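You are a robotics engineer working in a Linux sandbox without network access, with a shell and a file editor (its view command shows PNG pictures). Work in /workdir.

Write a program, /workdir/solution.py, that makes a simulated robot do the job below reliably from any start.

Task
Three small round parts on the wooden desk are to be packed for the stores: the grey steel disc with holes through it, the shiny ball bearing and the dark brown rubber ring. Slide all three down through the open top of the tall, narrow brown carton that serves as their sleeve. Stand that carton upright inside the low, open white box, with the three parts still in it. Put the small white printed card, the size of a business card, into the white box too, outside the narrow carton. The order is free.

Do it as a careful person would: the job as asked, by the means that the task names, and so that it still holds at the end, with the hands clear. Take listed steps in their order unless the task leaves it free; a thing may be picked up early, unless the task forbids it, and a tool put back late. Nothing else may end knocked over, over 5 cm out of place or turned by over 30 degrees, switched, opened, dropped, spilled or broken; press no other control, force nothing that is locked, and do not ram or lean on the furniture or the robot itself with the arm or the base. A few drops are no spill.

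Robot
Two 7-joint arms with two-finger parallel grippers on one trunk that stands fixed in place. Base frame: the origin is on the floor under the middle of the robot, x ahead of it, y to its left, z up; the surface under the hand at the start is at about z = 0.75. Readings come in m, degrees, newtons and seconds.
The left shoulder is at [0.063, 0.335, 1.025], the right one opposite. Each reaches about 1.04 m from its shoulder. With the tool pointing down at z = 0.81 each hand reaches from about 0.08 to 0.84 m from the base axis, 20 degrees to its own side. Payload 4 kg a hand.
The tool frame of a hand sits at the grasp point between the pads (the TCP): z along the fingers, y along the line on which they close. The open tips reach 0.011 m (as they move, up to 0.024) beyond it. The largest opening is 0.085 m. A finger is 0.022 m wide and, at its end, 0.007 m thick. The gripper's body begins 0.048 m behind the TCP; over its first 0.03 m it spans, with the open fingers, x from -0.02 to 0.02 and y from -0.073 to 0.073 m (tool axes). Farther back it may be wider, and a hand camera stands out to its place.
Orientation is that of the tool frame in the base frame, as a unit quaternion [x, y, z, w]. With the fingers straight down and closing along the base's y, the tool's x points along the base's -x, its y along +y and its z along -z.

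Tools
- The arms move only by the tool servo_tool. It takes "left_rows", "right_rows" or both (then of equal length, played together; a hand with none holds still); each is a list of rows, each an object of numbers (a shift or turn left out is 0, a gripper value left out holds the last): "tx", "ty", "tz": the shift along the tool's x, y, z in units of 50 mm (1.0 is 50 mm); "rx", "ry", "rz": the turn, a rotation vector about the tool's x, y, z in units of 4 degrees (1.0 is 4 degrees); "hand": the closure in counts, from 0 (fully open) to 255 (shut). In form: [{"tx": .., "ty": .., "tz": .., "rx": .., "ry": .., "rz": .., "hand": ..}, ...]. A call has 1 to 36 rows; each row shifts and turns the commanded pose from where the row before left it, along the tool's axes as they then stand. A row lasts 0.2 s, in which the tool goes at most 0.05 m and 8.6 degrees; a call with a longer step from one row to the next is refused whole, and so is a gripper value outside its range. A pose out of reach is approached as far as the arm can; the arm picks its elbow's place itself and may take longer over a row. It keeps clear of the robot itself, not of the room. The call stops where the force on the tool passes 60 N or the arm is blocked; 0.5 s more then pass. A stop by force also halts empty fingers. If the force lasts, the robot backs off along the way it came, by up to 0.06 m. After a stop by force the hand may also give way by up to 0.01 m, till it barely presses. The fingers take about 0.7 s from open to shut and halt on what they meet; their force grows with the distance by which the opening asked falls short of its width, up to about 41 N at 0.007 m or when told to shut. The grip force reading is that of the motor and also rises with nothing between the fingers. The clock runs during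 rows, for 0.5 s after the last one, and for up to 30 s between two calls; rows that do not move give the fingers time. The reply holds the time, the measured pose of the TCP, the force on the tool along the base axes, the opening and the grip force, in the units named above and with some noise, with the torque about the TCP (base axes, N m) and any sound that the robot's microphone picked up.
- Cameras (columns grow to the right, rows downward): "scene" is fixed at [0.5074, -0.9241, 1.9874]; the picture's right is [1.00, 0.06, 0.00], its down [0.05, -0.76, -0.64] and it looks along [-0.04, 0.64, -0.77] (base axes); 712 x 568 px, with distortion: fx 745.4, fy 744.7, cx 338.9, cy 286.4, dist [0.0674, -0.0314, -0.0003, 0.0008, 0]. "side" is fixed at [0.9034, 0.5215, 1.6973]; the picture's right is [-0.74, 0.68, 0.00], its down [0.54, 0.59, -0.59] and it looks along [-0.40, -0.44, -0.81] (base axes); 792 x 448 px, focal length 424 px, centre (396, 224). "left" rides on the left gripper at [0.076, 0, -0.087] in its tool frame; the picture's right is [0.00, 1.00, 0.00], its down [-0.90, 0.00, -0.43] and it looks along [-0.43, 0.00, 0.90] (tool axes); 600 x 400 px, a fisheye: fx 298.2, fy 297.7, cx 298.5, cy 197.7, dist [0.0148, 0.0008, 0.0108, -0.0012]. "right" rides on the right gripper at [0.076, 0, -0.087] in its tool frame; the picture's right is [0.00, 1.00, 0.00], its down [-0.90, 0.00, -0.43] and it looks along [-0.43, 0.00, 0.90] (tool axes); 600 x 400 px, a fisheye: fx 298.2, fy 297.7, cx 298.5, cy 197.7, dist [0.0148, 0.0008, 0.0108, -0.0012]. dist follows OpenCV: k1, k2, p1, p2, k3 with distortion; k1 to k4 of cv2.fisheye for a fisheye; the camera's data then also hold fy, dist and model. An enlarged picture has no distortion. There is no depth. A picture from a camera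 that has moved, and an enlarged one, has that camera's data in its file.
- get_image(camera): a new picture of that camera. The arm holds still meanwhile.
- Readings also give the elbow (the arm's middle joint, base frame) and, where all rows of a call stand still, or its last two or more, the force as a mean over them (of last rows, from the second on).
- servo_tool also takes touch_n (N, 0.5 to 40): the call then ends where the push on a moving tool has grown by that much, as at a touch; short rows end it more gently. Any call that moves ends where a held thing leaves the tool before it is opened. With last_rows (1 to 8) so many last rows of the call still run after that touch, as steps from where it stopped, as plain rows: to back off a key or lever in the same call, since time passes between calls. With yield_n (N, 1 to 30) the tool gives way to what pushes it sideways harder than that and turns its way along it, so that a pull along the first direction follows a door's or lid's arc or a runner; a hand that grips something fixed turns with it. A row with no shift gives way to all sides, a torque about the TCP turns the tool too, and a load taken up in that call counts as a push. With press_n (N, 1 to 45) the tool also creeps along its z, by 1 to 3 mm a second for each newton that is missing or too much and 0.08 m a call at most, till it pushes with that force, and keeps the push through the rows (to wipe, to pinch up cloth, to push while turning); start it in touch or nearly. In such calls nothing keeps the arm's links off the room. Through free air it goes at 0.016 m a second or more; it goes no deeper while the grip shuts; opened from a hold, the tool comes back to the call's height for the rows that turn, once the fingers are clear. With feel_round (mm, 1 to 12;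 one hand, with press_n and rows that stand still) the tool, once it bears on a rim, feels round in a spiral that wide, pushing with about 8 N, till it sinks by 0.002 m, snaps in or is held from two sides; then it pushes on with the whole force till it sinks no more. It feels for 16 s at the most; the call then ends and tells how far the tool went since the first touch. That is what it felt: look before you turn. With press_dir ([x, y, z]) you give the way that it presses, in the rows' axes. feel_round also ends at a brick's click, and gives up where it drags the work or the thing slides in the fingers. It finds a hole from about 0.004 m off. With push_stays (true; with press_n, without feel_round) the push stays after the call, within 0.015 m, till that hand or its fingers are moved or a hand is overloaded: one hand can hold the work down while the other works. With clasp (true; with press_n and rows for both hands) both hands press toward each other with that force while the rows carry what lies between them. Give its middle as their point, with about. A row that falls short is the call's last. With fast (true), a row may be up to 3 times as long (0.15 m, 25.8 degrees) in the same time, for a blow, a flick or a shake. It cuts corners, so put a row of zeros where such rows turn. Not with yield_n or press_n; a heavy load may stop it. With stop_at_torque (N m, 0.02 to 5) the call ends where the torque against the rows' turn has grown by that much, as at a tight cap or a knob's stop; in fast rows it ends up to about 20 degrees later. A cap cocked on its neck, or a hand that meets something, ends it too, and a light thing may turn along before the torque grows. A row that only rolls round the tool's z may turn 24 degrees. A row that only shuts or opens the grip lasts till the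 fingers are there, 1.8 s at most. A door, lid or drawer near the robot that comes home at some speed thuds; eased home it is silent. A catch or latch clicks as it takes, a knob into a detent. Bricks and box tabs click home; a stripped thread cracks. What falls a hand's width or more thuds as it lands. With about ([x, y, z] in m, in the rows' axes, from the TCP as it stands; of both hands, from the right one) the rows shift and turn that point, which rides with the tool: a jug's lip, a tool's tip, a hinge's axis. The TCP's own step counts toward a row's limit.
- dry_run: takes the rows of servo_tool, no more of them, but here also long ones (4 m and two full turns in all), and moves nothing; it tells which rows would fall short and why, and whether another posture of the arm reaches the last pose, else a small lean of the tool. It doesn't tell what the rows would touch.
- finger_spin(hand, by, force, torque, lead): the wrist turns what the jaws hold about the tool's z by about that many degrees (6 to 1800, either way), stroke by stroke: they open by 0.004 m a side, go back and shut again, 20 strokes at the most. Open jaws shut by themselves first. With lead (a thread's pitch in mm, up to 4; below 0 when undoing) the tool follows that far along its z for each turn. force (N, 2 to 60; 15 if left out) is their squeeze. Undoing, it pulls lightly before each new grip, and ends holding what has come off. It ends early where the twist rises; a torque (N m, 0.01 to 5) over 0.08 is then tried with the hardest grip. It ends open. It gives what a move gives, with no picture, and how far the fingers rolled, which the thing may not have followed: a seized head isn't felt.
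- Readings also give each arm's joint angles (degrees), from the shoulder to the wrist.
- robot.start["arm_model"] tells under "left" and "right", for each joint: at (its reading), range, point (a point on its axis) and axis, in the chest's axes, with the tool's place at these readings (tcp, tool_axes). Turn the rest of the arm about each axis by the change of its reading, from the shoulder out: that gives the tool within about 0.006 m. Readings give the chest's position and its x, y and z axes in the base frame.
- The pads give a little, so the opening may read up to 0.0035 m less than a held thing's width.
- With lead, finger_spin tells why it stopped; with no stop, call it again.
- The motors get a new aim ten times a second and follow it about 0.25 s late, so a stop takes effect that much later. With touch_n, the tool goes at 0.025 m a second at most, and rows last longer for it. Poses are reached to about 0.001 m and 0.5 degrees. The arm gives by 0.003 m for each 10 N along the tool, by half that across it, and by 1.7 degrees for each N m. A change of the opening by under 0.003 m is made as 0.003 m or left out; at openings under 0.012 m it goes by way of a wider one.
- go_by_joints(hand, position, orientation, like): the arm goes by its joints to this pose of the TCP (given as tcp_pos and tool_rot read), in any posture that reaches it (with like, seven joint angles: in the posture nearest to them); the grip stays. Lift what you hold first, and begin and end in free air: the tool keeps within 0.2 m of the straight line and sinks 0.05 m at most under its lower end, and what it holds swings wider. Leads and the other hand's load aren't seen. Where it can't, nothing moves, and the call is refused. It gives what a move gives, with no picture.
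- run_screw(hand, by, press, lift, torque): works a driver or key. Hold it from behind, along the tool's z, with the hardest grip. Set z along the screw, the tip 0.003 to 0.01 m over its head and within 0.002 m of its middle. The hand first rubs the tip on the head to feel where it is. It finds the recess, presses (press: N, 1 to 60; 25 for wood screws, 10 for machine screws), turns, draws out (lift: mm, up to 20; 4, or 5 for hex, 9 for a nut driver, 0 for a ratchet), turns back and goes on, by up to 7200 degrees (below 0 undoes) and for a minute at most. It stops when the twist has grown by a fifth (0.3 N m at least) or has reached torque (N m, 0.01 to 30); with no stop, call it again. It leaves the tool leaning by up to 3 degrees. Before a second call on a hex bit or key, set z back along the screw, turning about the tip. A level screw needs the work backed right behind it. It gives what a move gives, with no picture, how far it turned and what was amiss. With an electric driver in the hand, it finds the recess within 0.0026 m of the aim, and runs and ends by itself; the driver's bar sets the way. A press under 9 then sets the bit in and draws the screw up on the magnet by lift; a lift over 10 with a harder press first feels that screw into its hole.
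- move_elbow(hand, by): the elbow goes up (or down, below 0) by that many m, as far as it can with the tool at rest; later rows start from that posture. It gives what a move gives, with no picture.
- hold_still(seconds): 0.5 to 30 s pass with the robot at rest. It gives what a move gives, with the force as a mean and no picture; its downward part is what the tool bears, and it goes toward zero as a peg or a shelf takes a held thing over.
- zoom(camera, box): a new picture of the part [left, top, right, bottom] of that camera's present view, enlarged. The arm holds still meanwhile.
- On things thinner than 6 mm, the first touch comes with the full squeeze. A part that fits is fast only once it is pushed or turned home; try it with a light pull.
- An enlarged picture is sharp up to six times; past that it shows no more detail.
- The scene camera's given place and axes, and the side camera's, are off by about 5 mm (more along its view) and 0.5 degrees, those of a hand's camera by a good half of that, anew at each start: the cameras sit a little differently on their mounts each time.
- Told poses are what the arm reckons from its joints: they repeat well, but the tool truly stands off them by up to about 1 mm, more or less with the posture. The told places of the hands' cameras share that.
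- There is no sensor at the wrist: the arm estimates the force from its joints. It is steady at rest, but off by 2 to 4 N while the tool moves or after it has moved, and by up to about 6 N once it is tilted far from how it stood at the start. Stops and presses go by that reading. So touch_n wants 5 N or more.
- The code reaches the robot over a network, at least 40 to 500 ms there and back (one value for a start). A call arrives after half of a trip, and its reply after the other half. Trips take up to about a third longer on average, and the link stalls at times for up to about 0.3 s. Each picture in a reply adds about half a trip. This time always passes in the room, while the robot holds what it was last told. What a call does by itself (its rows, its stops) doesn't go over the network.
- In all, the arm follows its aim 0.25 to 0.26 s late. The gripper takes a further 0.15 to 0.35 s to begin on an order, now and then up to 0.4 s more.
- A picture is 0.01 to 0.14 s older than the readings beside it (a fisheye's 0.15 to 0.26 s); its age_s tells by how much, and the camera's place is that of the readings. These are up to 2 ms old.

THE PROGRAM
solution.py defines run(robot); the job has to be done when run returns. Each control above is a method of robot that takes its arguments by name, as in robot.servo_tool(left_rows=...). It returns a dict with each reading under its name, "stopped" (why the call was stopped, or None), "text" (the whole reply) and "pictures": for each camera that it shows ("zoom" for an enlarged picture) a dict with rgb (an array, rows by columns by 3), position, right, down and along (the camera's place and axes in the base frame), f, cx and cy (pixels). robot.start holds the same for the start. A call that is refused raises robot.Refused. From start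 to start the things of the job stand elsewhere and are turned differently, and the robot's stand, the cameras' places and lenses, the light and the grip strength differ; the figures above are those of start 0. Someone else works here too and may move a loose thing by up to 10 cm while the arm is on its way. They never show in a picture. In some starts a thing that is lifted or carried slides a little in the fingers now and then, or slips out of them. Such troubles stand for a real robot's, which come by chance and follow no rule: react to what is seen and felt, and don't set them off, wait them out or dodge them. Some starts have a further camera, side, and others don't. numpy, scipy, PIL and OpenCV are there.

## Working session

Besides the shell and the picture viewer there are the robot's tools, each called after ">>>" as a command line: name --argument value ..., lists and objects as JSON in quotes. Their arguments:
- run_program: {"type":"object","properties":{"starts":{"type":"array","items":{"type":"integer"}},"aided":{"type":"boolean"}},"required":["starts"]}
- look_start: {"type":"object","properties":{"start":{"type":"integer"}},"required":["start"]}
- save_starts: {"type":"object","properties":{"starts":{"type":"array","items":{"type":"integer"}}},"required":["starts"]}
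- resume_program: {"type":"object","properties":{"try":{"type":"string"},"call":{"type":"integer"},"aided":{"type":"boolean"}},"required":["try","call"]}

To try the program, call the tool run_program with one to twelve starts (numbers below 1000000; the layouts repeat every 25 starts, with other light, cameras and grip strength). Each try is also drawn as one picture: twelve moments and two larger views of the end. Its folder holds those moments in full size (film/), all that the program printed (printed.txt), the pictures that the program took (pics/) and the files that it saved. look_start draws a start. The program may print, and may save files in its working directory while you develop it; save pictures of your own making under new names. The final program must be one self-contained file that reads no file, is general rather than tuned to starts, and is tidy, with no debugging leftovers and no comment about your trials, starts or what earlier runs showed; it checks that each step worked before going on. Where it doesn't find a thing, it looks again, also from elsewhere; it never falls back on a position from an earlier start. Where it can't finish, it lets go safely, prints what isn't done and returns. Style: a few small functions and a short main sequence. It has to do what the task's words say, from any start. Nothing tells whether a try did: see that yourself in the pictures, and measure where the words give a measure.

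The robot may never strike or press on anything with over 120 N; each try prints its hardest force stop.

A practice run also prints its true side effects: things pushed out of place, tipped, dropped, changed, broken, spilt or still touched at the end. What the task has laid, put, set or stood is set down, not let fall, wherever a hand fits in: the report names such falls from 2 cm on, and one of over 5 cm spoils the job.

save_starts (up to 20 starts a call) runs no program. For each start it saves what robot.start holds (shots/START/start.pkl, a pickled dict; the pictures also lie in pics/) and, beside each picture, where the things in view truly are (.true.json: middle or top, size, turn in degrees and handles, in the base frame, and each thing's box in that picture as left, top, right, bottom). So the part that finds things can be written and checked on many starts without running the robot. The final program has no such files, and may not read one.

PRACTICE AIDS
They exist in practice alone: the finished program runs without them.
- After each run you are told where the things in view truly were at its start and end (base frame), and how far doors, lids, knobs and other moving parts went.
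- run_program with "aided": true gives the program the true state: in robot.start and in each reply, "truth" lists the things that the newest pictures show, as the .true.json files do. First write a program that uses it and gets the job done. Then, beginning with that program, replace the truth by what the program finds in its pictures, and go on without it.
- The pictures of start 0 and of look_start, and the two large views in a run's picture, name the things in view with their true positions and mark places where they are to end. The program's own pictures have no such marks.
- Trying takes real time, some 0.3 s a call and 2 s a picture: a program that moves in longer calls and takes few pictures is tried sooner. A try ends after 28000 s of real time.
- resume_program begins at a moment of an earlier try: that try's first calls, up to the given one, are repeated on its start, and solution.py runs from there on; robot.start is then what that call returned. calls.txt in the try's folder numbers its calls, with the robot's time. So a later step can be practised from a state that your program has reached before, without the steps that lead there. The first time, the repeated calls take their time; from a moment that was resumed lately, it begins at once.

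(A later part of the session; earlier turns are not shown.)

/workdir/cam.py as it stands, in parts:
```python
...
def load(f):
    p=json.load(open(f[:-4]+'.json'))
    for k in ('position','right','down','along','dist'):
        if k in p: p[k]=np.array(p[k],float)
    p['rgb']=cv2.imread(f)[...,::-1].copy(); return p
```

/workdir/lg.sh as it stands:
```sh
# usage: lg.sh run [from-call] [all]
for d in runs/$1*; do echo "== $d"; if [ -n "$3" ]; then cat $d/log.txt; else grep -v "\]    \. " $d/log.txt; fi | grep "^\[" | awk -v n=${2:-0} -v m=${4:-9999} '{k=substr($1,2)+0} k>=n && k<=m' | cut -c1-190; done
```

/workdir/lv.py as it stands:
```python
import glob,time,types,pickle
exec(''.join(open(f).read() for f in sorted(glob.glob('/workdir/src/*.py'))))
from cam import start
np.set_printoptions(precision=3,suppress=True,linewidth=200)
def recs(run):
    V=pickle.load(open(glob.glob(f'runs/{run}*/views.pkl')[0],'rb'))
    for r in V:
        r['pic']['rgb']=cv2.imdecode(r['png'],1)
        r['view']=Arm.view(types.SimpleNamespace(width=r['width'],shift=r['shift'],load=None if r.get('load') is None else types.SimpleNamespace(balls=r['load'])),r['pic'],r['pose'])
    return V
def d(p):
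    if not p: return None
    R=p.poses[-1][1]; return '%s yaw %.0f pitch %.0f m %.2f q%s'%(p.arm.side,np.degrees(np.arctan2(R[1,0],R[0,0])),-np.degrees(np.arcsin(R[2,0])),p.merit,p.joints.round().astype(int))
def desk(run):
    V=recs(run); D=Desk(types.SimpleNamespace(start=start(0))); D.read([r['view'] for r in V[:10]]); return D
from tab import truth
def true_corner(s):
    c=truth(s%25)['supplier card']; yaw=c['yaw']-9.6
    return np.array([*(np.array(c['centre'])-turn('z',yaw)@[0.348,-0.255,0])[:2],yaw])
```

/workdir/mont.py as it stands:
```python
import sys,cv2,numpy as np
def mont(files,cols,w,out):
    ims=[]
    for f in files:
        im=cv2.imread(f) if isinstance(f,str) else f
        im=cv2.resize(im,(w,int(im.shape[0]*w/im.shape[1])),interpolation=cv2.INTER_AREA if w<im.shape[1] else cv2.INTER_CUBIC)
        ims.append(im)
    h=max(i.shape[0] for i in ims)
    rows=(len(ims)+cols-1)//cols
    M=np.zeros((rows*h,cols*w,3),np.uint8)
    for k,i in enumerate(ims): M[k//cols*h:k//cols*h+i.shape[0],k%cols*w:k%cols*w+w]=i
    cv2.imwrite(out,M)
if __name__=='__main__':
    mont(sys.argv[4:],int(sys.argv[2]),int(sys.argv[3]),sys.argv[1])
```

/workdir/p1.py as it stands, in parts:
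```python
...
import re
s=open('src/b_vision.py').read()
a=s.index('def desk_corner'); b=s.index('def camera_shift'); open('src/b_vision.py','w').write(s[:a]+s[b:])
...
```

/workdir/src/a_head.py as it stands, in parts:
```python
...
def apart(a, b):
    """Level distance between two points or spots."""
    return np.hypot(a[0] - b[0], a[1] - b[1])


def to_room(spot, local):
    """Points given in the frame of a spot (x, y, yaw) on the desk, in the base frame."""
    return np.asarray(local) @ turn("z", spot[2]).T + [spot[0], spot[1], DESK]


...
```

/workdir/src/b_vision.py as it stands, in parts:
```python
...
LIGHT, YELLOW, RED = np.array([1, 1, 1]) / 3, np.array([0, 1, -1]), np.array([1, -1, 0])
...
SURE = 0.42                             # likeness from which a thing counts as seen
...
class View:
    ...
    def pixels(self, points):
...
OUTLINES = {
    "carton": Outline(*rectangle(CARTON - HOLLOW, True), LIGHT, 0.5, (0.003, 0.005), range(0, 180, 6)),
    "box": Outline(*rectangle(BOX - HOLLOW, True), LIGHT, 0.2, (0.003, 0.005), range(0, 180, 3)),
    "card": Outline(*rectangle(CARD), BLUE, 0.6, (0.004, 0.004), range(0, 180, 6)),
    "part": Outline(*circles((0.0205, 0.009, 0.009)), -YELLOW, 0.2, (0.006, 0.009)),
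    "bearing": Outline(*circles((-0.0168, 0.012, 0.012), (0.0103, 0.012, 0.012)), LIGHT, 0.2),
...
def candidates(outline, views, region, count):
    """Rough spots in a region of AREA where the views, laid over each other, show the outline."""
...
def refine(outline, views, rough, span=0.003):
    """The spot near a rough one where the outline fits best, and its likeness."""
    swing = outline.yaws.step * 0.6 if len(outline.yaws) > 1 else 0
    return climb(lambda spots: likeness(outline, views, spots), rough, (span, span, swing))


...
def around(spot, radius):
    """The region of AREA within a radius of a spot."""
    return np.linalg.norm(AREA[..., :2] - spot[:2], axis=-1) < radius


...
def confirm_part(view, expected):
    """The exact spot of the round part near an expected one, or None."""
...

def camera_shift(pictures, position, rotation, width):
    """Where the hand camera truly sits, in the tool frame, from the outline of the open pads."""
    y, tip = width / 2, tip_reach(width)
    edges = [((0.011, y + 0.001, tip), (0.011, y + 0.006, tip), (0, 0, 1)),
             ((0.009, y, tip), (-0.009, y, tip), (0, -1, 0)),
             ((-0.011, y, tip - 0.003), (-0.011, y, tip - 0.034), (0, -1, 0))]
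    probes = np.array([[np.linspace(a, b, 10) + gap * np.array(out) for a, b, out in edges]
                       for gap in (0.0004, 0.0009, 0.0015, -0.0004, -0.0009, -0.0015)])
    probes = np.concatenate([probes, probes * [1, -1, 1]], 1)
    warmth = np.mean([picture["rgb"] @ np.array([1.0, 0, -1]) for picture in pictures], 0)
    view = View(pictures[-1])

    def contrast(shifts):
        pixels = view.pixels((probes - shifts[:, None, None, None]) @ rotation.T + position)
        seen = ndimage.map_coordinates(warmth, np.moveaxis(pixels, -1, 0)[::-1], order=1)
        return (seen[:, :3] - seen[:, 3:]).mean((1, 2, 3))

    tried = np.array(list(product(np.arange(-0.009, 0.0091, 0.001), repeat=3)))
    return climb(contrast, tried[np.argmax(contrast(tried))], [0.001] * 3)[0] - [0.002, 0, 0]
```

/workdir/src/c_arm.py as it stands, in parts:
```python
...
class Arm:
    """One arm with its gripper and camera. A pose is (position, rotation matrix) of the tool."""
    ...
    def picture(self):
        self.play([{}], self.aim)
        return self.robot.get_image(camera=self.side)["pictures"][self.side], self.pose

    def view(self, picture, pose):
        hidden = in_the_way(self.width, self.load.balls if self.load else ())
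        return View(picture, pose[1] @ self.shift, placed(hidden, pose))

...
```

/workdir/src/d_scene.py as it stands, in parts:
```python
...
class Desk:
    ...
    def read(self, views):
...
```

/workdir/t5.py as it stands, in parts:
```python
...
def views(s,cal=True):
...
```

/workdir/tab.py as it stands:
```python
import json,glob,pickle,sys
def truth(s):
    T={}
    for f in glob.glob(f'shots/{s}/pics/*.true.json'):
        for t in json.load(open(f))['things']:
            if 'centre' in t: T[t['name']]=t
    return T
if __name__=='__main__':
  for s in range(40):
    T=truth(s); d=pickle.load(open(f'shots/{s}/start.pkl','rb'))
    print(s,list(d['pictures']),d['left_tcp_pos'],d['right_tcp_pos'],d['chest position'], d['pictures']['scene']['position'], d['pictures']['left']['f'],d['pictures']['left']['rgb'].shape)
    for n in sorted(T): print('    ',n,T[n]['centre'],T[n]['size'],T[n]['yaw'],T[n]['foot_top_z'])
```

>>> run_program --starts '[93,94,95,96,97,98,99,100,101,102,103,104]' --aided true

```text
start 93: the program ran to its end; ended at 622 s after 299 calls; force stops 0; side effects: none; picture: runs/024_start93/film.png
truly, at the start (base frame, m): threading die middle [0.494, 0.053, 0.757], turned 74.0 degrees; narrow carton middle [0.712, 0.075, 0.835], turned 126.0 degrees; ball bearing middle [0.531, -0.013, 0.756], turned 113.0 degrees; oil seal middle [0.759, -0.168, 0.754], turned -27.0 degrees; small white box top [0.503, -0.177, 0.754], turned 4.0 degrees; supplier card middle [0.765, 0.186, 0.75], turned 6.0 degrees; small white box middle [0.503, -0.177, 0.785], turned 4.0 degrees
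truly, at the end (base frame, m): threading die middle [0.504, -0.196, 0.777], turned 4.0 degrees; narrow carton middle [0.505, -0.21, 0.839], turned 94.0 degrees; ball bearing middle [0.517, -0.22, 0.777], turned -179.0 degrees; oil seal middle [0.506, -0.204, 0.814], turned -137.0 degrees; small white box top [0.503, -0.177, 0.754], turned 4.0 degrees; supplier card middle [0.491, -0.142, 0.754], turned 94.0 degrees; small white box middle [0.503, -0.177, 0.785], turned 4.0 degrees
truly, parts that move: far pedestal top drawer slides from 0 (shut) to 400 (open) mm: 20 at the start, 20 to 20 on the way, 20 at the end; desk chair seat turns from -170 (shut) to 170 (open) degrees: -0 at the start, -0 to -0 on the way, -0 at the end
Done.

start 94: the program ran to its end; ended at 553 s after 278 calls; force stops 0; side effects: none; picture: runs/024_start94/film.png
truly, at the start (base frame, m): threading die middle [0.679, 0.004, 0.757], turned 72.0 degrees; narrow carton middle [0.796, 0.038, 0.835], turned -120.0 degrees; ball bearing middle [0.566, -0.061, 0.756], turned -131.0 degrees; oil seal middle [0.806, -0.113, 0.754], turned -12.0 degrees; small white box top [0.601, -0.239, 0.754], turned -26.0 degrees; supplier card middle [0.776, 0.263, 0.75], turned 10.0 degrees; small white box middle [0.601, -0.239, 0.785], turned -26.0 degrees
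truly, at the end (base frame, m): threading die middle [0.598, -0.272, 0.775], turned 23.0 degrees; narrow carton middle [0.587, -0.268, 0.839], turned -117.0 degrees; ball bearing middle [0.577, -0.263, 0.773], turned -146.0 degrees; oil seal middle [0.585, -0.268, 0.799], turned -93.0 degrees; small white box top [0.601, -0.24, 0.754], turned -26.0 degrees; supplier card middle [0.608, -0.205, 0.754], turned 64.0 degrees; small white box middle [0.601, -0.24, 0.785], turned -26.0 degrees
truly, parts that move: desk chair seat turns from -170 (shut) to 170 (open) degrees: -0 at the start, -0 to -0 on the way, -0 at the end; far pedestal top drawer slides from 0 (shut) to 400 (open) mm: 20 at the start, 20 to 20 on the way, 20 at the end
Done.

start 95: the program ran to its end; ended at 755 s after 336 calls; force stops 0; side effects: none; picture: runs/024_start95/film.png
truly, at the start (base frame, m): threading die middle [0.463, 0.003, 0.757], turned 128.0 degrees; narrow carton middle [0.567, -0.072, 0.835], turned -163.0 degrees; ball bearing middle [0.702, -0.174, 0.756], turned 12.0 degrees; oil seal middle [0.58, 0.048, 0.754], turned -158.0 degrees; small white box top [0.574, -0.362, 0.754], turned -44.0 degrees; supplier card middle [0.672, 0.143, 0.75], turned 14.0 degrees; small white box middle [0.574, -0.362, 0.785], turned -44.0 degrees
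truly, at the end (base frame, m): threading die middle [0.555, -0.386, 0.791], turned 133.0 degrees; narrow carton middle [0.549, -0.384, 0.839], turned -134.0 degrees; ball bearing middle [0.548, -0.385, 0.764], turned 174.0 degrees; oil seal middle [0.553, -0.388, 0.774], turned 90.0 degrees; small white box top [0.574, -0.362, 0.754], turned -44.0 degrees; supplier card middle [0.592, -0.329, 0.754], turned 46.0 degrees; small white box middle [0.574, -0.362, 0.785], turned -44.0 degrees
truly, parts that move: far pedestal top drawer slides from 0 (shut) to 400 (open) mm: 20 at the start, 20 to 20 on the way, 20 at the end; desk chair seat turns from -170 (shut) to 170 (open) degrees: -0 at the start, -0 to -0 on the way, -0 at the end
Looking again: the part is not in the left hand
Done.

start 96: the program ran to its end; ended at 564 s after 286 calls; force stops 0; side effects: none; picture: runs/024_start96/film.png
truly, at the start (base frame, m): threading die middle [0.591, 0.064, 0.757], turned -113.0 degrees; narrow carton middle [0.473, 0.16, 0.835], turned -179.0 degrees; ball bearing middle [0.696, 0.093, 0.756], turned -131.0 degrees; oil seal middle [0.715, -0.241, 0.754], turned -83.0 degrees; small white box top [0.554, -0.198, 0.754], turned -89.0 degrees; supplier card middle [0.724, 0.236, 0.75], turned 12.0 degrees; small white box middle [0.554, -0.198, 0.785], turned -89.0 degrees
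truly, at the end (base frame, m): threading die middle [0.514, -0.188, 0.777], turned -93.0 degrees; narrow carton middle [0.52, -0.197, 0.839], turned -178.0 degrees; ball bearing middle [0.531, -0.208, 0.777], turned 99.0 degrees; oil seal middle [0.525, -0.187, 0.812], turned -53.0 degrees; small white box top [0.554, -0.198, 0.754], turned -89.0 degrees; supplier card middle [0.588, -0.203, 0.754], turned 1.0 degrees; small white box middle [0.554, -0.198, 0.785], turned -89.0 degrees
truly, parts that move: far pedestal top drawer slides from 0 (shut) to 400 (open) mm: 20 at the start, 20 to 20 on the way, 20 at the end; desk chair seat turns from -170 (shut) to 170 (open) degrees: -0 at the start, -0 to -0 on the way, -0 at the end; far pedestal middle drawer slides from 0 (shut) to 400 (open) mm: 0 at the start, 0 to 0 on the way, 0 at the end
Done.

start 97: the program ran to its end; ended at 578 s after 375 calls; force stops 0; side effects: thread die is still touched; picture: runs/024_start97/film.png
truly, at the start (base frame, m): threading die middle [0.751, -0.031, 0.757], turned 173.0 degrees; narrow carton middle [0.624, 0.088, 0.835], turned -99.0 degrees; ball bearing middle [0.712, 0.05, 0.756], turned -171.0 degrees; oil seal middle [0.72, 0.181, 0.754], turned -176.0 degrees; small white box top [0.632, -0.333, 0.754], turned -79.0 degrees; supplier card middle [0.785, 0.26, 0.75], turned 11.0 degrees; small white box middle [0.632, -0.333, 0.785], turned -79.0 degrees
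truly, at the end (base frame, m): threading die middle [0.356, -0.653, 1.131], turned -15.0 degrees; narrow carton middle [0.624, 0.088, 0.835], turned -99.0 degrees; ball bearing middle [0.712, 0.05, 0.756], turned -171.0 degrees; oil seal middle [0.72, 0.181, 0.754], turned -176.0 degrees; small white box top [0.632, -0.333, 0.754], turned -79.0 degrees; supplier card middle [0.785, 0.26, 0.75], turned 11.0 degrees; small white box middle [0.632, -0.333, 0.785], turned -79.0 degrees
truly, parts that move: desk chair seat turns from -170 (shut) to 170 (open) degrees: -0 at the start, -0 to -0 on the way, -0 at the end; far pedestal top drawer slides from 0 (shut) to 400 (open) mm: 20 at the start, 20 to 20 on the way, 20 at the end
Looking again: the carton is not where it was expected
Looking again: the right hand is not free
Looking again: the right hand is not free
Looking again: the right hand is not free
Looking again: the right hand is not free
Looking again: the right hand is not free
Looking again: the right hand is not free
Looking again: the right hand is not free
Looking again: the right hand is not free
Looking again: the right hand is not free
Looking again: the right hand is not free
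Looking again: the right hand is not free
Looking again: the right hand is not free
Looking again: the right hand is not free
Looking again: the right hand is not free
Looking again: the right hand is not free
Looking again: the right hand is not free
Looking again: the right hand is not free
Looking again: the right hand is not free
Looking again: the right hand is not free
Not done: the three parts are not all in the carton; the card is not in the white box; the carton does not stand in the white box

start 98: the program ran to its end; ended at 784 s after 395 calls; force stops 0; side effects: none; picture: runs/024_start98/film.png
truly, at the start (base frame, m): threading die middle [0.488, 0.02, 0.757], turned -88.0 degrees; narrow carton middle [0.651, 0.156, 0.835], turned -167.0 degrees; ball bearing middle [0.488, 0.137, 0.756], turned 63.0 degrees; oil seal middle [0.766, 0.082, 0.754], turned 83.0 degrees; small white box top [0.512, -0.088, 0.754], turned 84.0 degrees; supplier card middle [0.74, 0.274, 0.75], turned 11.0 degrees; small white box middle [0.512, -0.088, 0.785], turned 84.0 degrees
truly, at the end (base frame, m): threading die middle [0.477, -0.072, 0.799], turned -116.0 degrees; narrow carton middle [0.479, -0.084, 0.839], turned 174.0 degrees; ball bearing middle [0.483, -0.086, 0.777], turned -52.0 degrees; oil seal middle [0.476, -0.075, 0.781], turned -122.0 degrees; small white box top [0.512, -0.088, 0.754], turned 84.0 degrees; supplier card middle [0.545, -0.099, 0.754], turned 174.0 degrees; small white box middle [0.512, -0.088, 0.785], turned 84.0 degrees
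truly, parts that move: far pedestal top drawer slides from 0 (shut) to 400 (open) mm: 20 at the start, 20 to 20 on the way, 20 at the end; desk chair seat turns from -170 (shut) to 170 (open) degrees: -0 at the start, -0 to -0 on the way, -0 at the end
Looking again: the card is not in the right hand
Done.

start 99: the program ran to its end; ended at 504 s after 280 calls; force stops 0; side effects: none; picture: runs/024_start99/film.png
truly, at the start (base frame, m): threading die middle [0.623, -0.137, 0.757], turned 80.0 degrees; narrow carton middle [0.683, 0.033, 0.835], turned 131.0 degrees; ball bearing middle [0.505, -0.313, 0.756], turned 114.0 degrees; oil seal middle [0.641, -0.057, 0.754], turned 55.0 degrees; small white box top [0.706, -0.283, 0.754], turned -10.0 degrees; supplier card middle [0.764, 0.151, 0.75], turned 4.0 degrees; small white box middle [0.706, -0.283, 0.785], turned -10.0 degrees
truly, at the end (base frame, m): threading die middle [0.69, -0.313, 0.793], turned -176.0 degrees; narrow carton middle [0.7, -0.316, 0.839], turned 80.0 degrees; ball bearing middle [0.71, -0.319, 0.774], turned 92.0 degrees; oil seal middle [0.693, -0.315, 0.78], turned 35.0 degrees; small white box top [0.706, -0.283, 0.754], turned -10.0 degrees; supplier card middle [0.708, -0.248, 0.754], turned 80.0 degrees; small white box middle [0.706, -0.283, 0.785], turned -10.0 degrees
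truly, parts that move: desk chair seat turns from -170 (shut) to 170 (open) degrees: -0 at the start, -0 to -0 on the way, -0 at the end; far pedestal top drawer slides from 0 (shut) to 400 (open) mm: 20 at the start, 20 to 20 on the way, 20 at the end
Done.

start 100: the program ran to its end; ended at 557 s after 288 calls; force stops 0; side effects: none; picture: runs/024_start100/film.png
truly, at the start (base frame, m): threading die middle [0.407, 0.264, 0.757], turned -137.0 degrees; narrow carton middle [0.61, 0.223, 0.835], turned -179.0 degrees; ball bearing middle [0.589, -0.038, 0.756], turned -138.0 degrees; oil seal middle [0.465, 0.139, 0.754], turned -143.0 degrees; small white box top [0.611, -0.322, 0.754], turned -116.0 degrees; supplier card middle [0.695, 0.33, 0.75], turned 9.0 degrees; small white box middle [0.611, -0.322, 0.785], turned -116.0 degrees
truly, at the end (base frame, m): threading die middle [0.573, -0.309, 0.801], turned -157.0 degrees; narrow carton middle [0.582, -0.307, 0.839], turned 155.0 degrees; ball bearing middle [0.585, -0.303, 0.764], turned -49.0 degrees; oil seal middle [0.581, -0.31, 0.785], turned -144.0 degrees; small white box top [0.61, -0.322, 0.754], turned -116.0 degrees; supplier card middle [0.638, -0.345, 0.754], turned -26.0 degrees; small white box middle [0.61, -0.322, 0.785], turned -116.0 degrees
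truly, parts that move: desk chair seat turns from -170 (shut) to 170 (open) degrees: -0 at the start, -0 to -0 on the way, -0 at the end; far pedestal top drawer slides from 0 (shut) to 400 (open) mm: 20 at the start, 20 to 20 on the way, 20 at the end
Done.

start 101: the program ran to its end; ended at 588 s after 299 calls; force stops 0; side effects: none; picture: runs/024_start101/film.png
truly, at the start (base frame, m): threading die middle [0.586, 0.064, 0.757], turned -35.0 degrees; narrow carton middle [0.723, 0.124, 0.835], turned 148.0 degrees; ball bearing middle [0.542, -0.017, 0.756], turned -112.0 degrees; oil seal middle [0.765, 0.044, 0.754], turned 172.0 degrees; small white box top [0.694, -0.107, 0.754], turned -122.0 degrees; supplier card middle [0.744, 0.322, 0.75], turned 13.0 degrees; small white box middle [0.694, -0.107, 0.785], turned -122.0 degrees
truly, at the end (base frame, m): threading die middle [0.666, -0.077, 0.808], turned -121.0 degrees; narrow carton middle [0.666, -0.091, 0.839], turned 149.0 degrees; ball bearing middle [0.662, -0.1, 0.778], turned -101.0 degrees; oil seal middle [0.666, -0.102, 0.838], turned 79.0 degrees; small white box top [0.694, -0.107, 0.754], turned -122.0 degrees; supplier card middle [0.719, -0.13, 0.754], turned -32.0 degrees; small white box middle [0.694, -0.107, 0.785], turned -122.0 degrees
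truly, parts that move: desk chair seat turns from -170 (shut) to 170 (open) degrees: -0 at the start, -0 to -0 on the way, -0 at the end; far pedestal top drawer slides from 0 (shut) to 400 (open) mm: 20 at the start, 20 to 20 on the way, 20 at the end; far pedestal middle drawer slides from 0 (shut) to 400 (open) mm: 0 at the start, 0 to 0 on the way, 0 at the end
Done.

start 102: the program ran to its end; ended at 647 s after 285 calls; force stops 0; side effects: none; picture: runs/024_start102/film.png
truly, at the start (base frame, m): threading die middle [0.57, 0.042, 0.757], turned 99.0 degrees; narrow carton middle [0.494, 0.173, 0.835], turned 85.0 degrees; ball bearing middle [0.48, 0.091, 0.756], turned -72.0 degrees; oil seal middle [0.637, -0.227, 0.754], turned -62.0 degrees; small white box top [0.494, -0.193, 0.754], turned 32.0 degrees; supplier card middle [0.765, 0.22, 0.75], turned 4.0 degrees; small white box middle [0.494, -0.193, 0.785], turned 32.0 degrees
truly, at the end (base frame, m): threading die middle [0.461, -0.168, 0.776], turned -149.0 degrees; narrow carton middle [0.472, -0.164, 0.839], turned 123.0 degrees; ball bearing middle [0.478, -0.154, 0.806], turned 7.0 degrees; oil seal middle [0.487, -0.169, 0.808], turned -159.0 degrees; small white box top [0.494, -0.193, 0.754], turned 32.0 degrees; supplier card middle [0.504, -0.229, 0.754], turned -59.0 degrees; small white box middle [0.494, -0.193, 0.785], turned 32.0 degrees
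truly, parts that move: far pedestal top drawer slides from 0 (shut) to 400 (open) mm: 20 at the start, 20 to 20 on the way, 20 at the end; desk chair seat turns from -170 (shut) to 170 (open) degrees: -0 at the start, -0 to -0 on the way, -0 at the end
Done.

start 103: the program ran to its end; ended at 614 s after 283 calls; force stops 0; side effects: none; picture: runs/024_start103/film.png
truly, at the start (base frame, m): threading die middle [0.816, 0.118, 0.757], turned -179.0 degrees; narrow carton middle [0.753, 0.079, 0.835], turned -160.0 degrees; ball bearing middle [0.665, -0.024, 0.756], turned 18.0 degrees; oil seal middle [0.775, 0.203, 0.754], turned -172.0 degrees; small white box top [0.674, -0.212, 0.754], turned -103.0 degrees; supplier card middle [0.782, 0.286, 0.75], turned 14.0 degrees; small white box middle [0.674, -0.212, 0.785], turned -103.0 degrees
truly, at the end (base frame, m): threading die middle [0.641, -0.195, 0.797], turned 60.0 degrees; narrow carton middle [0.64, -0.204, 0.839], turned 167.0 degrees; ball bearing middle [0.64, -0.203, 0.783], turned -107.0 degrees; oil seal middle [0.641, -0.202, 0.771], turned 35.0 degrees; small white box top [0.674, -0.212, 0.754], turned -103.0 degrees; supplier card middle [0.707, -0.226, 0.754], turned -12.0 degrees; small white box middle [0.674, -0.212, 0.785], turned -103.0 degrees
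truly, parts that move: far pedestal top drawer slides from 0 (shut) to 400 (open) mm: 20 at the start, 20 to 20 on the way, 20 at the end; desk chair seat turns from -170 (shut) to 170 (open) degrees: -0 at the start, -0 to -0 on the way, -0 at the end
Done.

start 104: the program ran to its end; ended at 943 s after 405 calls; force stops 0; side effects: none; picture: runs/024_start104/film.png
truly, at the start (base frame, m): threading die middle [0.644, 0.199, 0.757], turned -35.0 degrees; narrow carton middle [0.662, -0.068, 0.835], turned 176.0 degrees; ball bearing middle [0.432, 0.079, 0.756], turned 1.0 degrees; oil seal middle [0.497, -0.111, 0.754], turned -70.0 degrees; small white box top [0.632, -0.331, 0.754], turned 105.0 degrees; supplier card middle [0.725, 0.288, 0.75], turned 11.0 degrees; small white box middle [0.632, -0.331, 0.785], turned 105.0 degrees
truly, at the end (base frame, m): threading die middle [0.595, -0.344, 0.777], turned 57.0 degrees; narrow carton middle [0.598, -0.34, 0.839], turned -166.0 degrees; ball bearing middle [0.601, -0.341, 0.813], turned -29.0 degrees; oil seal middle [0.601, -0.33, 0.779], turned -87.0 degrees; small white box top [0.632, -0.331, 0.754], turned 105.0 degrees; supplier card middle [0.666, -0.313, 0.754], turned -166.0 degrees; small white box middle [0.632, -0.331, 0.785], turned 105.0 degrees
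truly, parts that move: desk chair seat turns from -170 (shut) to 170 (open) degrees: -0 at the start, -0 to -0 on the way, -0 at the end; far pedestal top drawer slides from 0 (shut) to 400 (open) mm: 20 at the start, 20 to 20 on the way, 20 at the end
Looking again: the card is not in the right hand
Done.
```

```bash
cd /workdir && bash lg.sh 024_start97 33 a 60; cat miss.py; python3 miss.py 024_start97 carton 0
```

```text
== runs/024_start97
[33 55s]    . servo right 4 [0.3995, -0.0996, 1.12] f [0.0, 1.0, 0.0] w 0.0851 0.1 q [ 36  -1 -13 100  22  64 -56] 
[35 56s] FIND corner 10 [0.433 0.5   1.375] 0.78 |[0.436 0.469 1.   ] 0.54 
[35 56s] FIND box 10 [  0.632  -0.327 101.269] 0.74 err  box [-0.1  6.1] 0.3
[35 56s] FIND carton 10 [ 0.623  0.09  80.85 ] 0.85 err rton [-0.8  1.7] -0.1
[35 56s] FIND card 10 [ 0.784  0.261 12.   ] 0.80 err card [-1.5  0.6] 1.0
[35 56s] FIND part 10 [ 0.752 -0.03   0.   ] 0.77 err  die [1.  0.8] 0.0|[0.712 0.051 0.   ] 0.67 err ring [0.4 1. ] -0.0|[0.717 0.182 0.   ] 0.62 err seal [-3.   0.7] -0.0
[35 56s] > pick_part
[36 80s]    . go_by right 0 [0.6232, -0.0937, 1.1203] f [-0.8, -0.7, 0.2] w 0.0851 0.1 q [ 25  39  -1  38   7  95 140] 
[37 81s]    . servo right 1 [0.6231, -0.0937, 1.1201] f [-0.8, -0.7, 0.2] w 0.0644 0.0 q [ 25  39  -1  38   7  95 140] 
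[38 84s]    . servo right 11 [0.7501, -0.0295, 0.8307] f [0.7, -0.7, 0.8] w 0.0644 0.0 q [ 26  71  -2  24   9  78 137] 
[40 85s] FIND near part 1 [  0.754  -0.022 159.164]err  die [2.9 8.8]
[41 87s]    . servo right 3 [0.7523, -0.0218, 0.8017] f [0.4, -1.1, 1.2] w 0.0644 0.1 q [ 26  74  -2  23   9  76 137] 
[42 89s]    . servo right 7 [0.7525, -0.022, 0.7751] f [1.0, -0.1, 0.8] w 0.064 0.1 q [ 26  75  -2  24   9  73 136] 
[43 91s]    . servo right 1 [0.7529, -0.0219, 0.7766] f [1.2, 0.1, 1.4] w 0.0367 31.5 q [ 26  75  -2  24   9  73 136] 
[43 91s]       TRUTH threading die [0.753, -0.022, 0.757] yaw 179.0 tilt 0  in right tool [ 3.3 -0.1 19.3]
[44 92s]    . servo right 4 [0.7504, -0.0294, 0.8307] f [-0.6, -0.8, -1.4] w 0.0367 31.7 q [ 26  71  -2  24   9  78 137] 
[44 92s]       TRUTH threading die [0.751, -0.029, 0.811] yaw 179.0 tilt 0  in right tool [ 3.   0.5 19.5]
[44 92s] > insert_part
[44 92s] LOWWAY part []
[45 96s]    . servo right 11 [0.6234, -0.0934, 1.1196] f [1.1, 0.3, -1.1] w 0.0367 32.0 q [ 25  39  -3  38   8  96 139] 
[45 96s]       TRUTH threading die [0.623, -0.093, 1.1] yaw 179.0 tilt 0  in right tool [ 3.9  0.2 19.2]
[45 96s] REFUSED go_by_joints it found no way there; nothing moved [  2.  43.   0.  66. -74.  73. 105.]
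[46 98s]    . go_by right 0 [0.6036, -0.0228, 1.12] f [2.0, -0.8, -1.1] w 0.0367 31.0 q [ 10  41 -11  43 -26  91 115] 
[46 98s]       TRUTH threading die [0.599, -0.01, 1.105] yaw 158.0 tilt 42  in right tool [ 3.7 -0.4 19.9]
[47 102s]    . go_by right 0 [0.6906, -0.0293, 1.1196] f [-0.2, 0.1, -0.4] w 0.0367 31.9 q [  0  43  -2  66 -72  73 105] 
[47 102s]       TRUTH threading die [0.694, -0.01, 1.116] yaw 135.0 tilt 80  in right tool [ 3.3  0.3 19.6]
[48 104s]    . servo right 5 [0.6901, -0.0279, 0.9941] f [0.8, -1.4, 0.4] w 0.0367 31.1 q [ -1  52  -4  74 -77  68 122] 
[48 104s]       TRUTH threading die [0.693, -0.009, 0.991] yaw 135.0 tilt 80  in right tool [ 3.6 -0.1 19. ]
[50 104s] FIND carton 1 
[50 104s] SETBACK the carton is not where it was expected
[50 104s] > set_down
[50 104s] SETBACK no safe way was found for the next move
[50 104s] > survey
[51 107s]    . servo right 5 [0.6905, -0.0292, 1.1199] f [1.6, -1.4, 0.2] w 0.0367 31.1 q [ -1  44  -4  66 -72  73 105] 
[51 107s]       TRUTH threading die [0.693, -0.01, 1.116] yaw 136.0 tilt 80  in right tool [ 2.9 -0.6 19.5]
[52 112s]    . go_by right 0 [0.3493, -0.6501, 1.1498] f [1.8, 0.4, -0.8] w 0.0367 31.5 q [-48   9   3  78  -4  83  21] 
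[52 112s]       TRUTH threading die [0.355, -0.653, 1.131] yaw -15.0 tilt 20  in right tool [ 3.  -0.3 19.6]
[53 116s]    . go_by left 0 [0.427, 0.3252, 1.1201] f [-1.2, 1.3, 1.4] w 0.0851 0.0 q [  2 -12   0 109   1  56  -1] 
[54 116s]    . servo left 1 [0.4275, 0.3257, 1.12] f [-0.7, 1.1, 1.4] w 0.0851 0.1 q [  2 -12   1 109   1  56  -1] 
[57 119s]    . servo left 4 [0.5869, 0.2451, 1.1194] f [-0.9, 2.2, 0.5] w 0.0851 0.0 q [  8  12  -6  86   8  57 -16] 
[60 123s]    . servo left 6 [0.748, 0.0656, 1.1191] f [-0.7, 0.1, 1.3] w 0.0851 0.0 q [ 25  47  -4  28  15  81 -26] 
from lv import *
import re,sys,os
from mont import mont
pat=sys.argv[2]; IM=[]; mx=int(sys.argv[3]) if len(sys.argv)>3 else 2
for dd in sorted(glob.glob('runs/'+sys.argv[1]+'*')):
    run=os.path.basename(dd); calls=[int(m) for m in re.findall(r'^\[(\d+) \d+s\] FIND (?:%s) 1 $'%pat,open(dd+'/log.txt').read(),re.M)][:mx]
    if not calls: continue
    for r in recs(run):
        if r['call'] in calls:
            im=r['pic']['rgb'][...,::-1].copy(); m=np.isnan(r['view'].colour[...,0]); im[m]=im[m]*0.7+[70,0,0]
            cv2.putText(im,'%s %d'%(run,r['call']),(40,25),0,0.7,(0,255,0),2); IM.append(im)
print(len(IM)); mont(IM[:12],3,500,'v/a.jpg')
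0Traceback (most recent call last):
  File "/workdir/miss.py", line 12, in <module>
    print(len(IM)); mont(IM[:12],3,500,'v/a.jpg')
                    ~~~~^^^^^^^^^^^^^^^^^^^^^^^^^
  File "/workdir/mont.py", line 8, in mont
    h=max(i.shape[0] for i in ims)
ValueError: max() iterable argument is empty
```

```bash
cd /workdir && cat > t21.py <<'E'
from lv import *
from mont import mont
V=recs('024_start97'); IM=[]
for r in V:
    if r['call'] in (40,50):
        v=r['view']; im=r['pic']['rgb'][...,::-1].copy(); m=np.isnan(v.colour[...,0]); im[m]=im[m]*0.7+[70,0,0]
        print(r['call'],r['side'],r['shift'])
        if r['call']==50:
            t=r['truth']['narrow carton']; s=np.array([*t['centre'][:2],t['yaw']])
            for p in v.pixels(to_room(s,OUTLINES['carton'].points.reshape(-1,3))): im[int(p[1]+.5),int(p[0]+.5)]=(0,255,0)
            print(s,[refine(OUTLINES['carton'],[v],c) for c in candidates(OUTLINES['carton'],[v],around(s,0.05),3)])
        IM.append(im)
print([(r['side'],r['shift']) for r in V[4:6]])
mont(IM,2,700,'v/a.jpg')
E
python3 t21.py
```

```text
40 right [-0.011  0.009  0.011]
50 right [-0.011  0.009  0.011]
[  0.624   0.088 -99.   ] [(array([ 0.641,  0.084, 79.013]), np.float64(0.7772844502692436)), (array([  0.631,   0.074, 168.45 ]), np.float64(0.5257698695333083)), (array([  0.635,   0.095, 162.825]), np.float64(0.18044126093308033))]
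[('left', array([-0.   , -0.   , -0.001])), ('right', array([-0.011,  0.009,  0.011]))]
```

View /workdir/v/a.jpg

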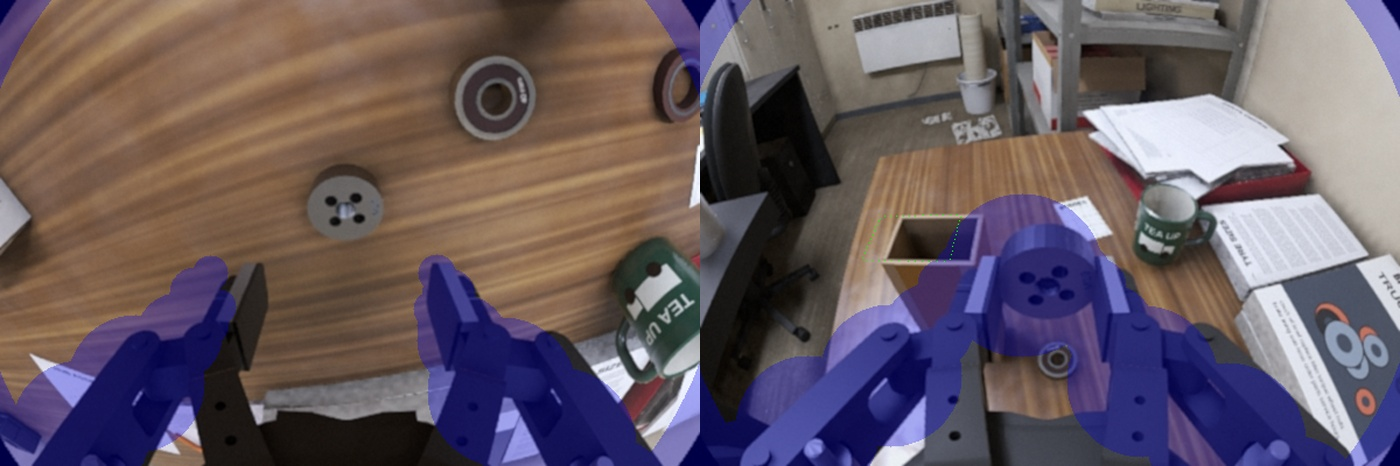

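```bash
cd /workdir && cat > t22.py <<'E'
from lv import *
from mont import mont
import os
# cache of the first survey of each run
S={}
for dd in sorted(glob.glob('runs/0[12]*')):
    run=os.path.basename(dd)
    if not os.path.exists(dd+'/views.pkl'): continue
    V=pickle.load(open(dd+'/views.pkl','rb'))[:10]
    if len(V)<10 or not all('survey' in r['stack'] for r in V): continue
    st=int(run.split('start')[1])
    S[st]=V
pickle.dump(S,open('v/surveys.pkl','wb')); print(len(S))
sh=np.array([V[i]['shift'] for V in S.values() for i in (0,5)])*1000
print(np.median(sh,0),sh.std(0)); print([(s,V[i]['side'],V[i]['shift']*1000) for s,V in S.items() for i in (0,5) if np.abs(V[i]['shift']).max()>0.0055])
P=[cv2.imdecode(r['png'],1) for r in S[97][5:]]
w=np.mean([p@np.array([1.,0,-1]) for p in P],0)
mont([p[...,::-1] for p in P]+[cv2.cvtColor(np.clip(w*4+20,0,255).astype(np.uint8),cv2.COLOR_GRAY2BGR)],3,500,'v/a.jpg')
E
python3 t22.py
```

```text
51
[ 0.25   0.156 -0.719] [2.353 2.184 3.32 ]
[(54, 'left', array([ 0.656, -1.531,  5.844])), (57, 'left', array([-0.656, -2.469,  8.062])), (67, 'left', array([-1.   , -4.344, -6.031])), (72, 'left', array([-1.375, -2.   ,  7.781])), (75, 'left', array([ 5.937, -1.656, -1.656])), (76, 'right', array([ 1.781,  0.437, -6.813])), (79, 'left', array([ 1.219, -0.063, -6.594])), (82, 'left', array([ 3.062, -1.719, -5.5  ])), (84, 'right', array([ 0.687, -1.625, -7.875])), (87, 'right', array([ 4.156, -0.469, -5.938])), (94, 'right', array([-3.344,  2.125,  5.969])), (97, 'right', array([-11.375,   9.312,  10.937])), (98, 'right', array([ 3.094,  0.094, -6.875]))]
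```

View /workdir/v/a.jpg

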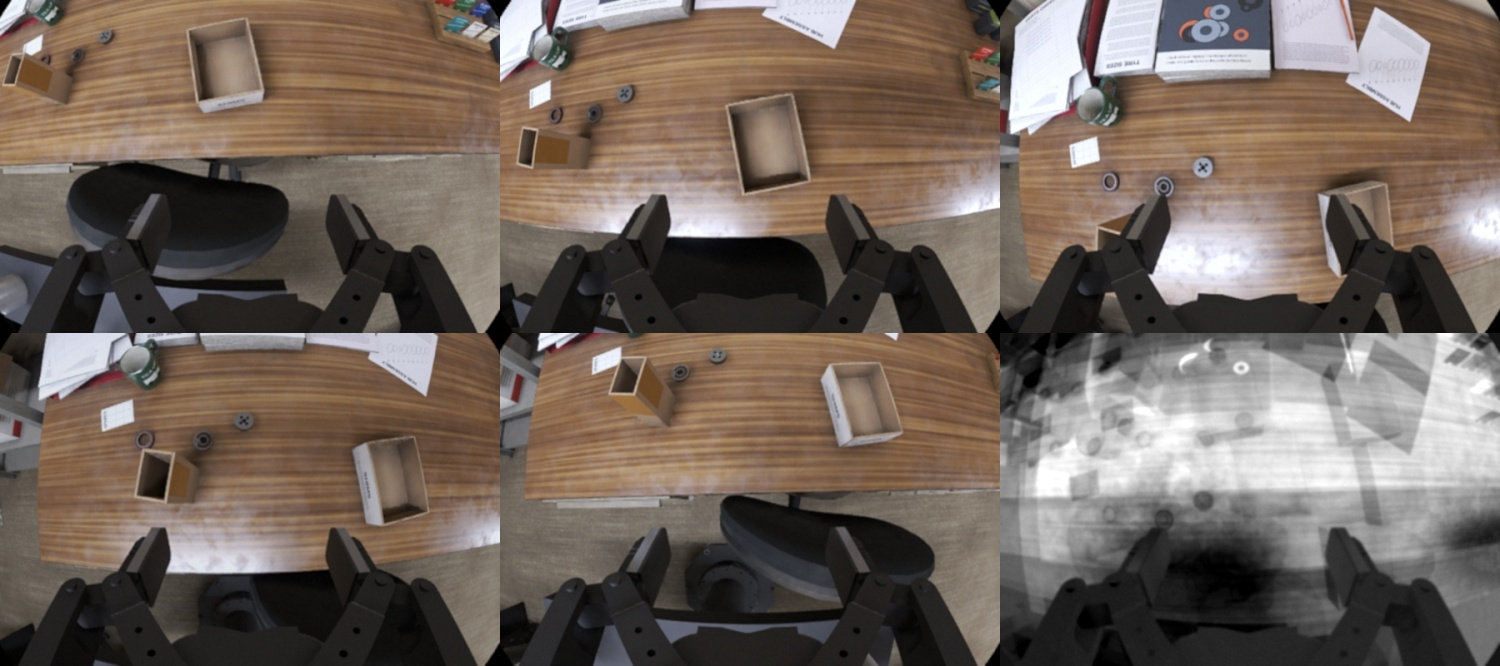

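```bash
cd /workdir && cat > t23.py <<'E'
from lv import *
import inspect
S=pickle.load(open('v/surveys.pkl','rb'))
src=open('src/b_vision.py').read(); src=src[src.index('def camera_shift'):]
old='np.mean([picture["rgb"] @ np.array([1.0, 0, -1]) for picture in pictures], 0)'
cues={'ptp':'np.ptp([picture["rgb"] @ LIGHT for picture in pictures], 0)',
 'sqrtptp':'np.ptp([np.sqrt(picture["rgb"] @ LIGHT) for picture in pictures], 0)',
 'logptp':'np.ptp([np.log(picture["rgb"] + 15.0) @ LIGHT for picture in pictures], 0)',
 'max':'np.max([picture["rgb"] @ LIGHT for picture in pictures], 0)',
 'red':'np.ptp([picture["rgb"][...,0]*1.0 for picture in pictures], 0)',
 }
R={}
for n,c in cues.items():
    exec(src.replace(old,c)); D=[];A=[]
    for s,V in S.items():
        for i in (0,5):
            P=[dict(r['pic'],rgb=cv2.imdecode(r['png'],1)) for r in V[i:i+5]]; r=V[i+4]
            sh=camera_shift(P,*r['pose'],r['width']); A.append(sh*1000); R[n,s,r['side']]=sh
            if (s,i)==(97,5): print('  97:',sh*1000)
            else: D.append((sh-r['shift'])*1000)
    D=np.array(D); print(n,'bias',np.median(D,0),'sd',D.std(0),'max',np.abs(D-np.median(D,0)).max(0),'spread',np.std(A,0),flush=True)
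pickle.dump(R,open('v/shifts.pkl','wb'))
E
python3 t23.py
```

```text
  97: [-0.969  1.656 -6.531]
ptp bias [-0.906  0.281  0.531] sd [0.621 0.325 0.858] max [2.562 1.687 4.187] spread [2.012 2.03  3.182]
  97: [-1.031  1.625 -6.531]
sqrtptp bias [-1.094  0.25   0.687] sd [0.627 0.314 0.882] max [2.625 1.625 4.281] spread [2.042 2.009 3.221]
  97: [-1.125  1.594 -6.438]
logptp bias [-1.219  0.281  0.75 ] sd [1.242 0.639 1.607] max [10.75   5.656 13.656] spread [2.203 2.079 3.336]
  97: [-0.906  1.656 -6.531]
max bias [-0.437  0.344  0.25 ] sd [1.245 0.648 1.564] max [ 9.312  5.75  12.906] spread [2.148 2.15  3.131]
  97: [-0.938  1.656 -6.563]
red bias [-0.844  0.25   0.562] sd [0.632 0.312 0.824] max [2.656 1.687 4.187] spread [2.011 2.015 3.226]
```

```bash
cd /workdir && cat > t24.py <<'E'
from lv import *
import os
R=pickle.load(open('v/shifts.pkl','rb')); runs={}
for dd in sorted(glob.glob('runs/0[12]*')):
    run=os.path.basename(dd)
    if os.path.exists(dd+'/views.pkl') and run[:3] in ('015','019','023','024'): runs[int(run.split('start')[1])]=run
E={}
for s,run in runs.items():
    if s==97: continue
    for r in pickle.load(open(f'runs/{run}/views.pkl','rb')):
        kind=[k for k in ('pick_part','insert_part','pick_carton','sight_card') if k in r['stack']]
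        if not kind or (kind[0]=='insert_part' and 'look_at' in r['stack']): continue
        kind=kind[0]; r['pic']['rgb']=cv2.imdecode(r['png'],1)
        for n,sh in (('old',r['shift']),('ptp',R['ptp',s,r['side']]),('ptp+1',R['ptp',s,r['side']]+[.001,0,0]),('ptp+2',R['ptp',s,r['side']]+[.002,0,0])):
            v=Arm.view(types.SimpleNamespace(width=r['width'],shift=sh,load=None if r.get('load') is None else types.SimpleNamespace(balls=r['load'])),r['pic'],r['pose'])
            if kind=='pick_part':
                t=min((r['truth'][k] for k in ('threading die','ball bearing','oil seal')),key=lambda t:apart(t['centre'],r['pose'][0])); e=np.array([*t['centre'][:2],0]); f=confirm_part(v,e)
                if f is None: continue
            else:
                nm,tn=('card','supplier card') if kind=='sight_card' else ('carton','narrow carton'); t=r['truth'][tn]; e=np.array([*t['centre'][:2],t['yaw']]); f,sc=refine(OUTLINES[nm],[v],e)
                if sc<SURE: continue
            x=r['pose'][1][:,1]; y=x[:2]/np.linalg.norm(x[:2]); d=(f-e)[:2]*1000
            E.setdefault((kind,n),[]).append([d@[-y[1],y[0]],d@y])
for k,e in sorted(E.items()): e=np.array(e); print(k,len(e),'mean',e.mean(0),'sd',e.std(0),'max',np.abs(e).max(0))
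E
python3 t24.py
```

```text
('insert_part', 'old') 126 mean [-0.586 -0.415] sd [0.925 0.93 ] max [3.626 3.181]
('insert_part', 'ptp') 126 mean [-1.524 -0.124] sd [1.163 1.13 ] max [4.405 3.272]
('insert_part', 'ptp+1') 126 mean [-0.35  -0.118] sd [1.143 0.849] max [3.092 2.689]
('insert_part', 'ptp+2') 126 mean [ 0.826 -0.12 ] sd [1.149 0.681] max [4.223 2.215]
('pick_carton', 'old') 53 mean [ 0.113 -0.706] sd [0.66  0.804] max [1.771 2.648]
('pick_carton', 'ptp') 53 mean [-0.605 -0.406] sd [1.021 0.703] max [3.474 2.475]
('pick_carton', 'ptp+1') 53 mean [ 0.334 -0.399] sd [1.  0.7] max [2.412 2.474]
('pick_carton', 'ptp+2') 53 mean [ 1.277 -0.392] sd [0.987 0.696] max [3.447 2.474]
('pick_part', 'old') 129 mean [ 0.    -0.366] sd [0.885 0.846] max [4.035 3.09 ]
('pick_part', 'ptp') 129 mean [-0.873 -0.13 ] sd [1.151 0.741] max [4.324 2.445]
('pick_part', 'ptp+1') 129 mean [ 0.25  -0.147] sd [1.133 0.744] max [4.574 2.465]
('pick_part', 'ptp+2') 129 mean [ 1.377 -0.167] sd [1.062 0.754] max [5.383 2.486]
('sight_card', 'old') 228 mean [-0.103 -0.247] sd [0.782 0.796] max [2.999 2.907]
('sight_card', 'ptp') 228 mean [-0.846 -0.011] sd [1.075 0.781] max [4.045 3.046]
('sight_card', 'ptp+1') 228 mean [ 0.074 -0.05 ] sd [1.07  0.769] max [2.999 2.966]
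('sight_card', 'ptp+2') 228 mean [ 0.998 -0.086] sd [1.067 0.765] max [3.431 2.853]
```

```bash
cd /workdir && python3 - <<'E'
s=open('t23.py').read()
a=s.index('cues='); b=s.index('R={}')
s=s[:a]+'''cues={'wmax':'np.max([picture["rgb"] @ np.array([1.0, 0, -1]) for picture in pictures], 0)',
 'wptp':'np.ptp([picture["rgb"] @ np.array([1.0, 0, -1]) for picture in pictures], 0)',
 'wstd':'np.std([picture["rgb"] @ np.array([1.0, 0, -1]) for picture in pictures], 0)',
 'woodmax':'np.max([picture["rgb"] @ np.array([1.0, 0, -.8]) for picture in pictures], 0)',
 'woodmean':'np.mean([picture["rgb"] @ np.array([1.0, 0, -.8]) for picture in pictures], 0)'}
'''+s[b:]
open('t23.py','w').write(s)
s=open('t24.py').read()
a=s.index("(('old'"); b=s.index(':\n            v=')
s=s[:a]+"[(n,R[n,s,r['side']]) for n in ('wmax','wptp','woodmax','woodmean')]"+s[b:]
open('t24.py','w').write(s)
E
python3 t23.py; python3 t24.py
```

```text
  97: [-0.031  1.5   -7.5  ]
wmax bias [-0.313  0.031  0.281] sd [0.506 0.292 0.663] max [2.906 1.75  3.844] spread [1.998 2.007 3.178]
  97: [-0.531  1.594 -7.25 ]
wptp bias [-0.5    0.063  0.313] sd [0.563 0.311 0.746] max [2.875 1.625 3.844] spread [1.995 1.999 3.176]
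  97: [-0.5    1.562 -7.312]
wstd bias [-0.531  0.063  0.344] sd [0.544 0.314 0.727] max [2.844 1.656 3.781] spread [2.006 2.006 3.173]
  97: [-0.5    1.719 -6.781]
woodmax bias [-0.375  0.094  0.344] sd [0.519 0.297 0.711] max [2.906 1.812 4.031] spread [1.992 2.005 3.148]
  97: [-0.188  1.687 -7.094]
woodmean bias [-0.     0.156  0.062] sd [0.498 0.276 0.677] max [2.844 1.812 4.094] spread [2.048 1.991 3.136]
('insert_part', 'wmax') 126 mean [-0.948 -0.326] sd [0.916 0.96 ] max [3.839 3.347]
('insert_part', 'woodmax') 126 mean [-0.971 -0.263] sd [0.955 0.996] max [3.716 3.239]
('insert_part', 'woodmean') 126 mean [-0.65  -0.195] sd [0.874 0.859] max [3.555 2.771]
('insert_part', 'wptp') 126 mean [-1.179 -0.286] sd [0.983 1.002] max [4.042 3.38 ]
('pick_carton', 'wmax') 53 mean [-0.105 -0.61 ] sd [0.657 0.734] max [1.677 2.643]
('pick_carton', 'woodmax') 53 mean [-0.082 -0.548] sd [0.668 0.693] max [1.625 2.587]
('pick_carton', 'woodmean') 53 mean [ 0.114 -0.436] sd [0.676 0.724] max [1.764 2.456]
('pick_carton', 'wptp') 53 mean [-0.255 -0.576] sd [0.694 0.729] max [1.901 2.55 ]
('pick_part', 'wmax') 129 mean [-0.325 -0.317] sd [0.836 0.795] max [3.632 3.484]
('pick_part', 'woodmax') 129 mean [-0.315 -0.296] sd [0.946 0.754] max [3.498 3.354]
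('pick_part', 'woodmean') 129 mean [-0.043 -0.156] sd [0.841 0.805] max [3.766 3.389]
('pick_part', 'wptp') 129 mean [-0.551 -0.282] sd [0.876 0.755] max [3.497 2.61 ]
('sight_card', 'wmax') 228 mean [-0.294 -0.271] sd [0.794 0.767] max [3.468 3.   ]
('sight_card', 'woodmax') 228 mean [-0.281 -0.203] sd [0.798 0.787] max [3.468 2.906]
('sight_card', 'woodmean') 228 mean [-0.074 -0.124] sd [0.794 0.772] max [3.374 2.814]
('sight_card', 'wptp') 228 mean [-0.442 -0.208] sd [0.819 0.775] max [3.562 2.813]
```

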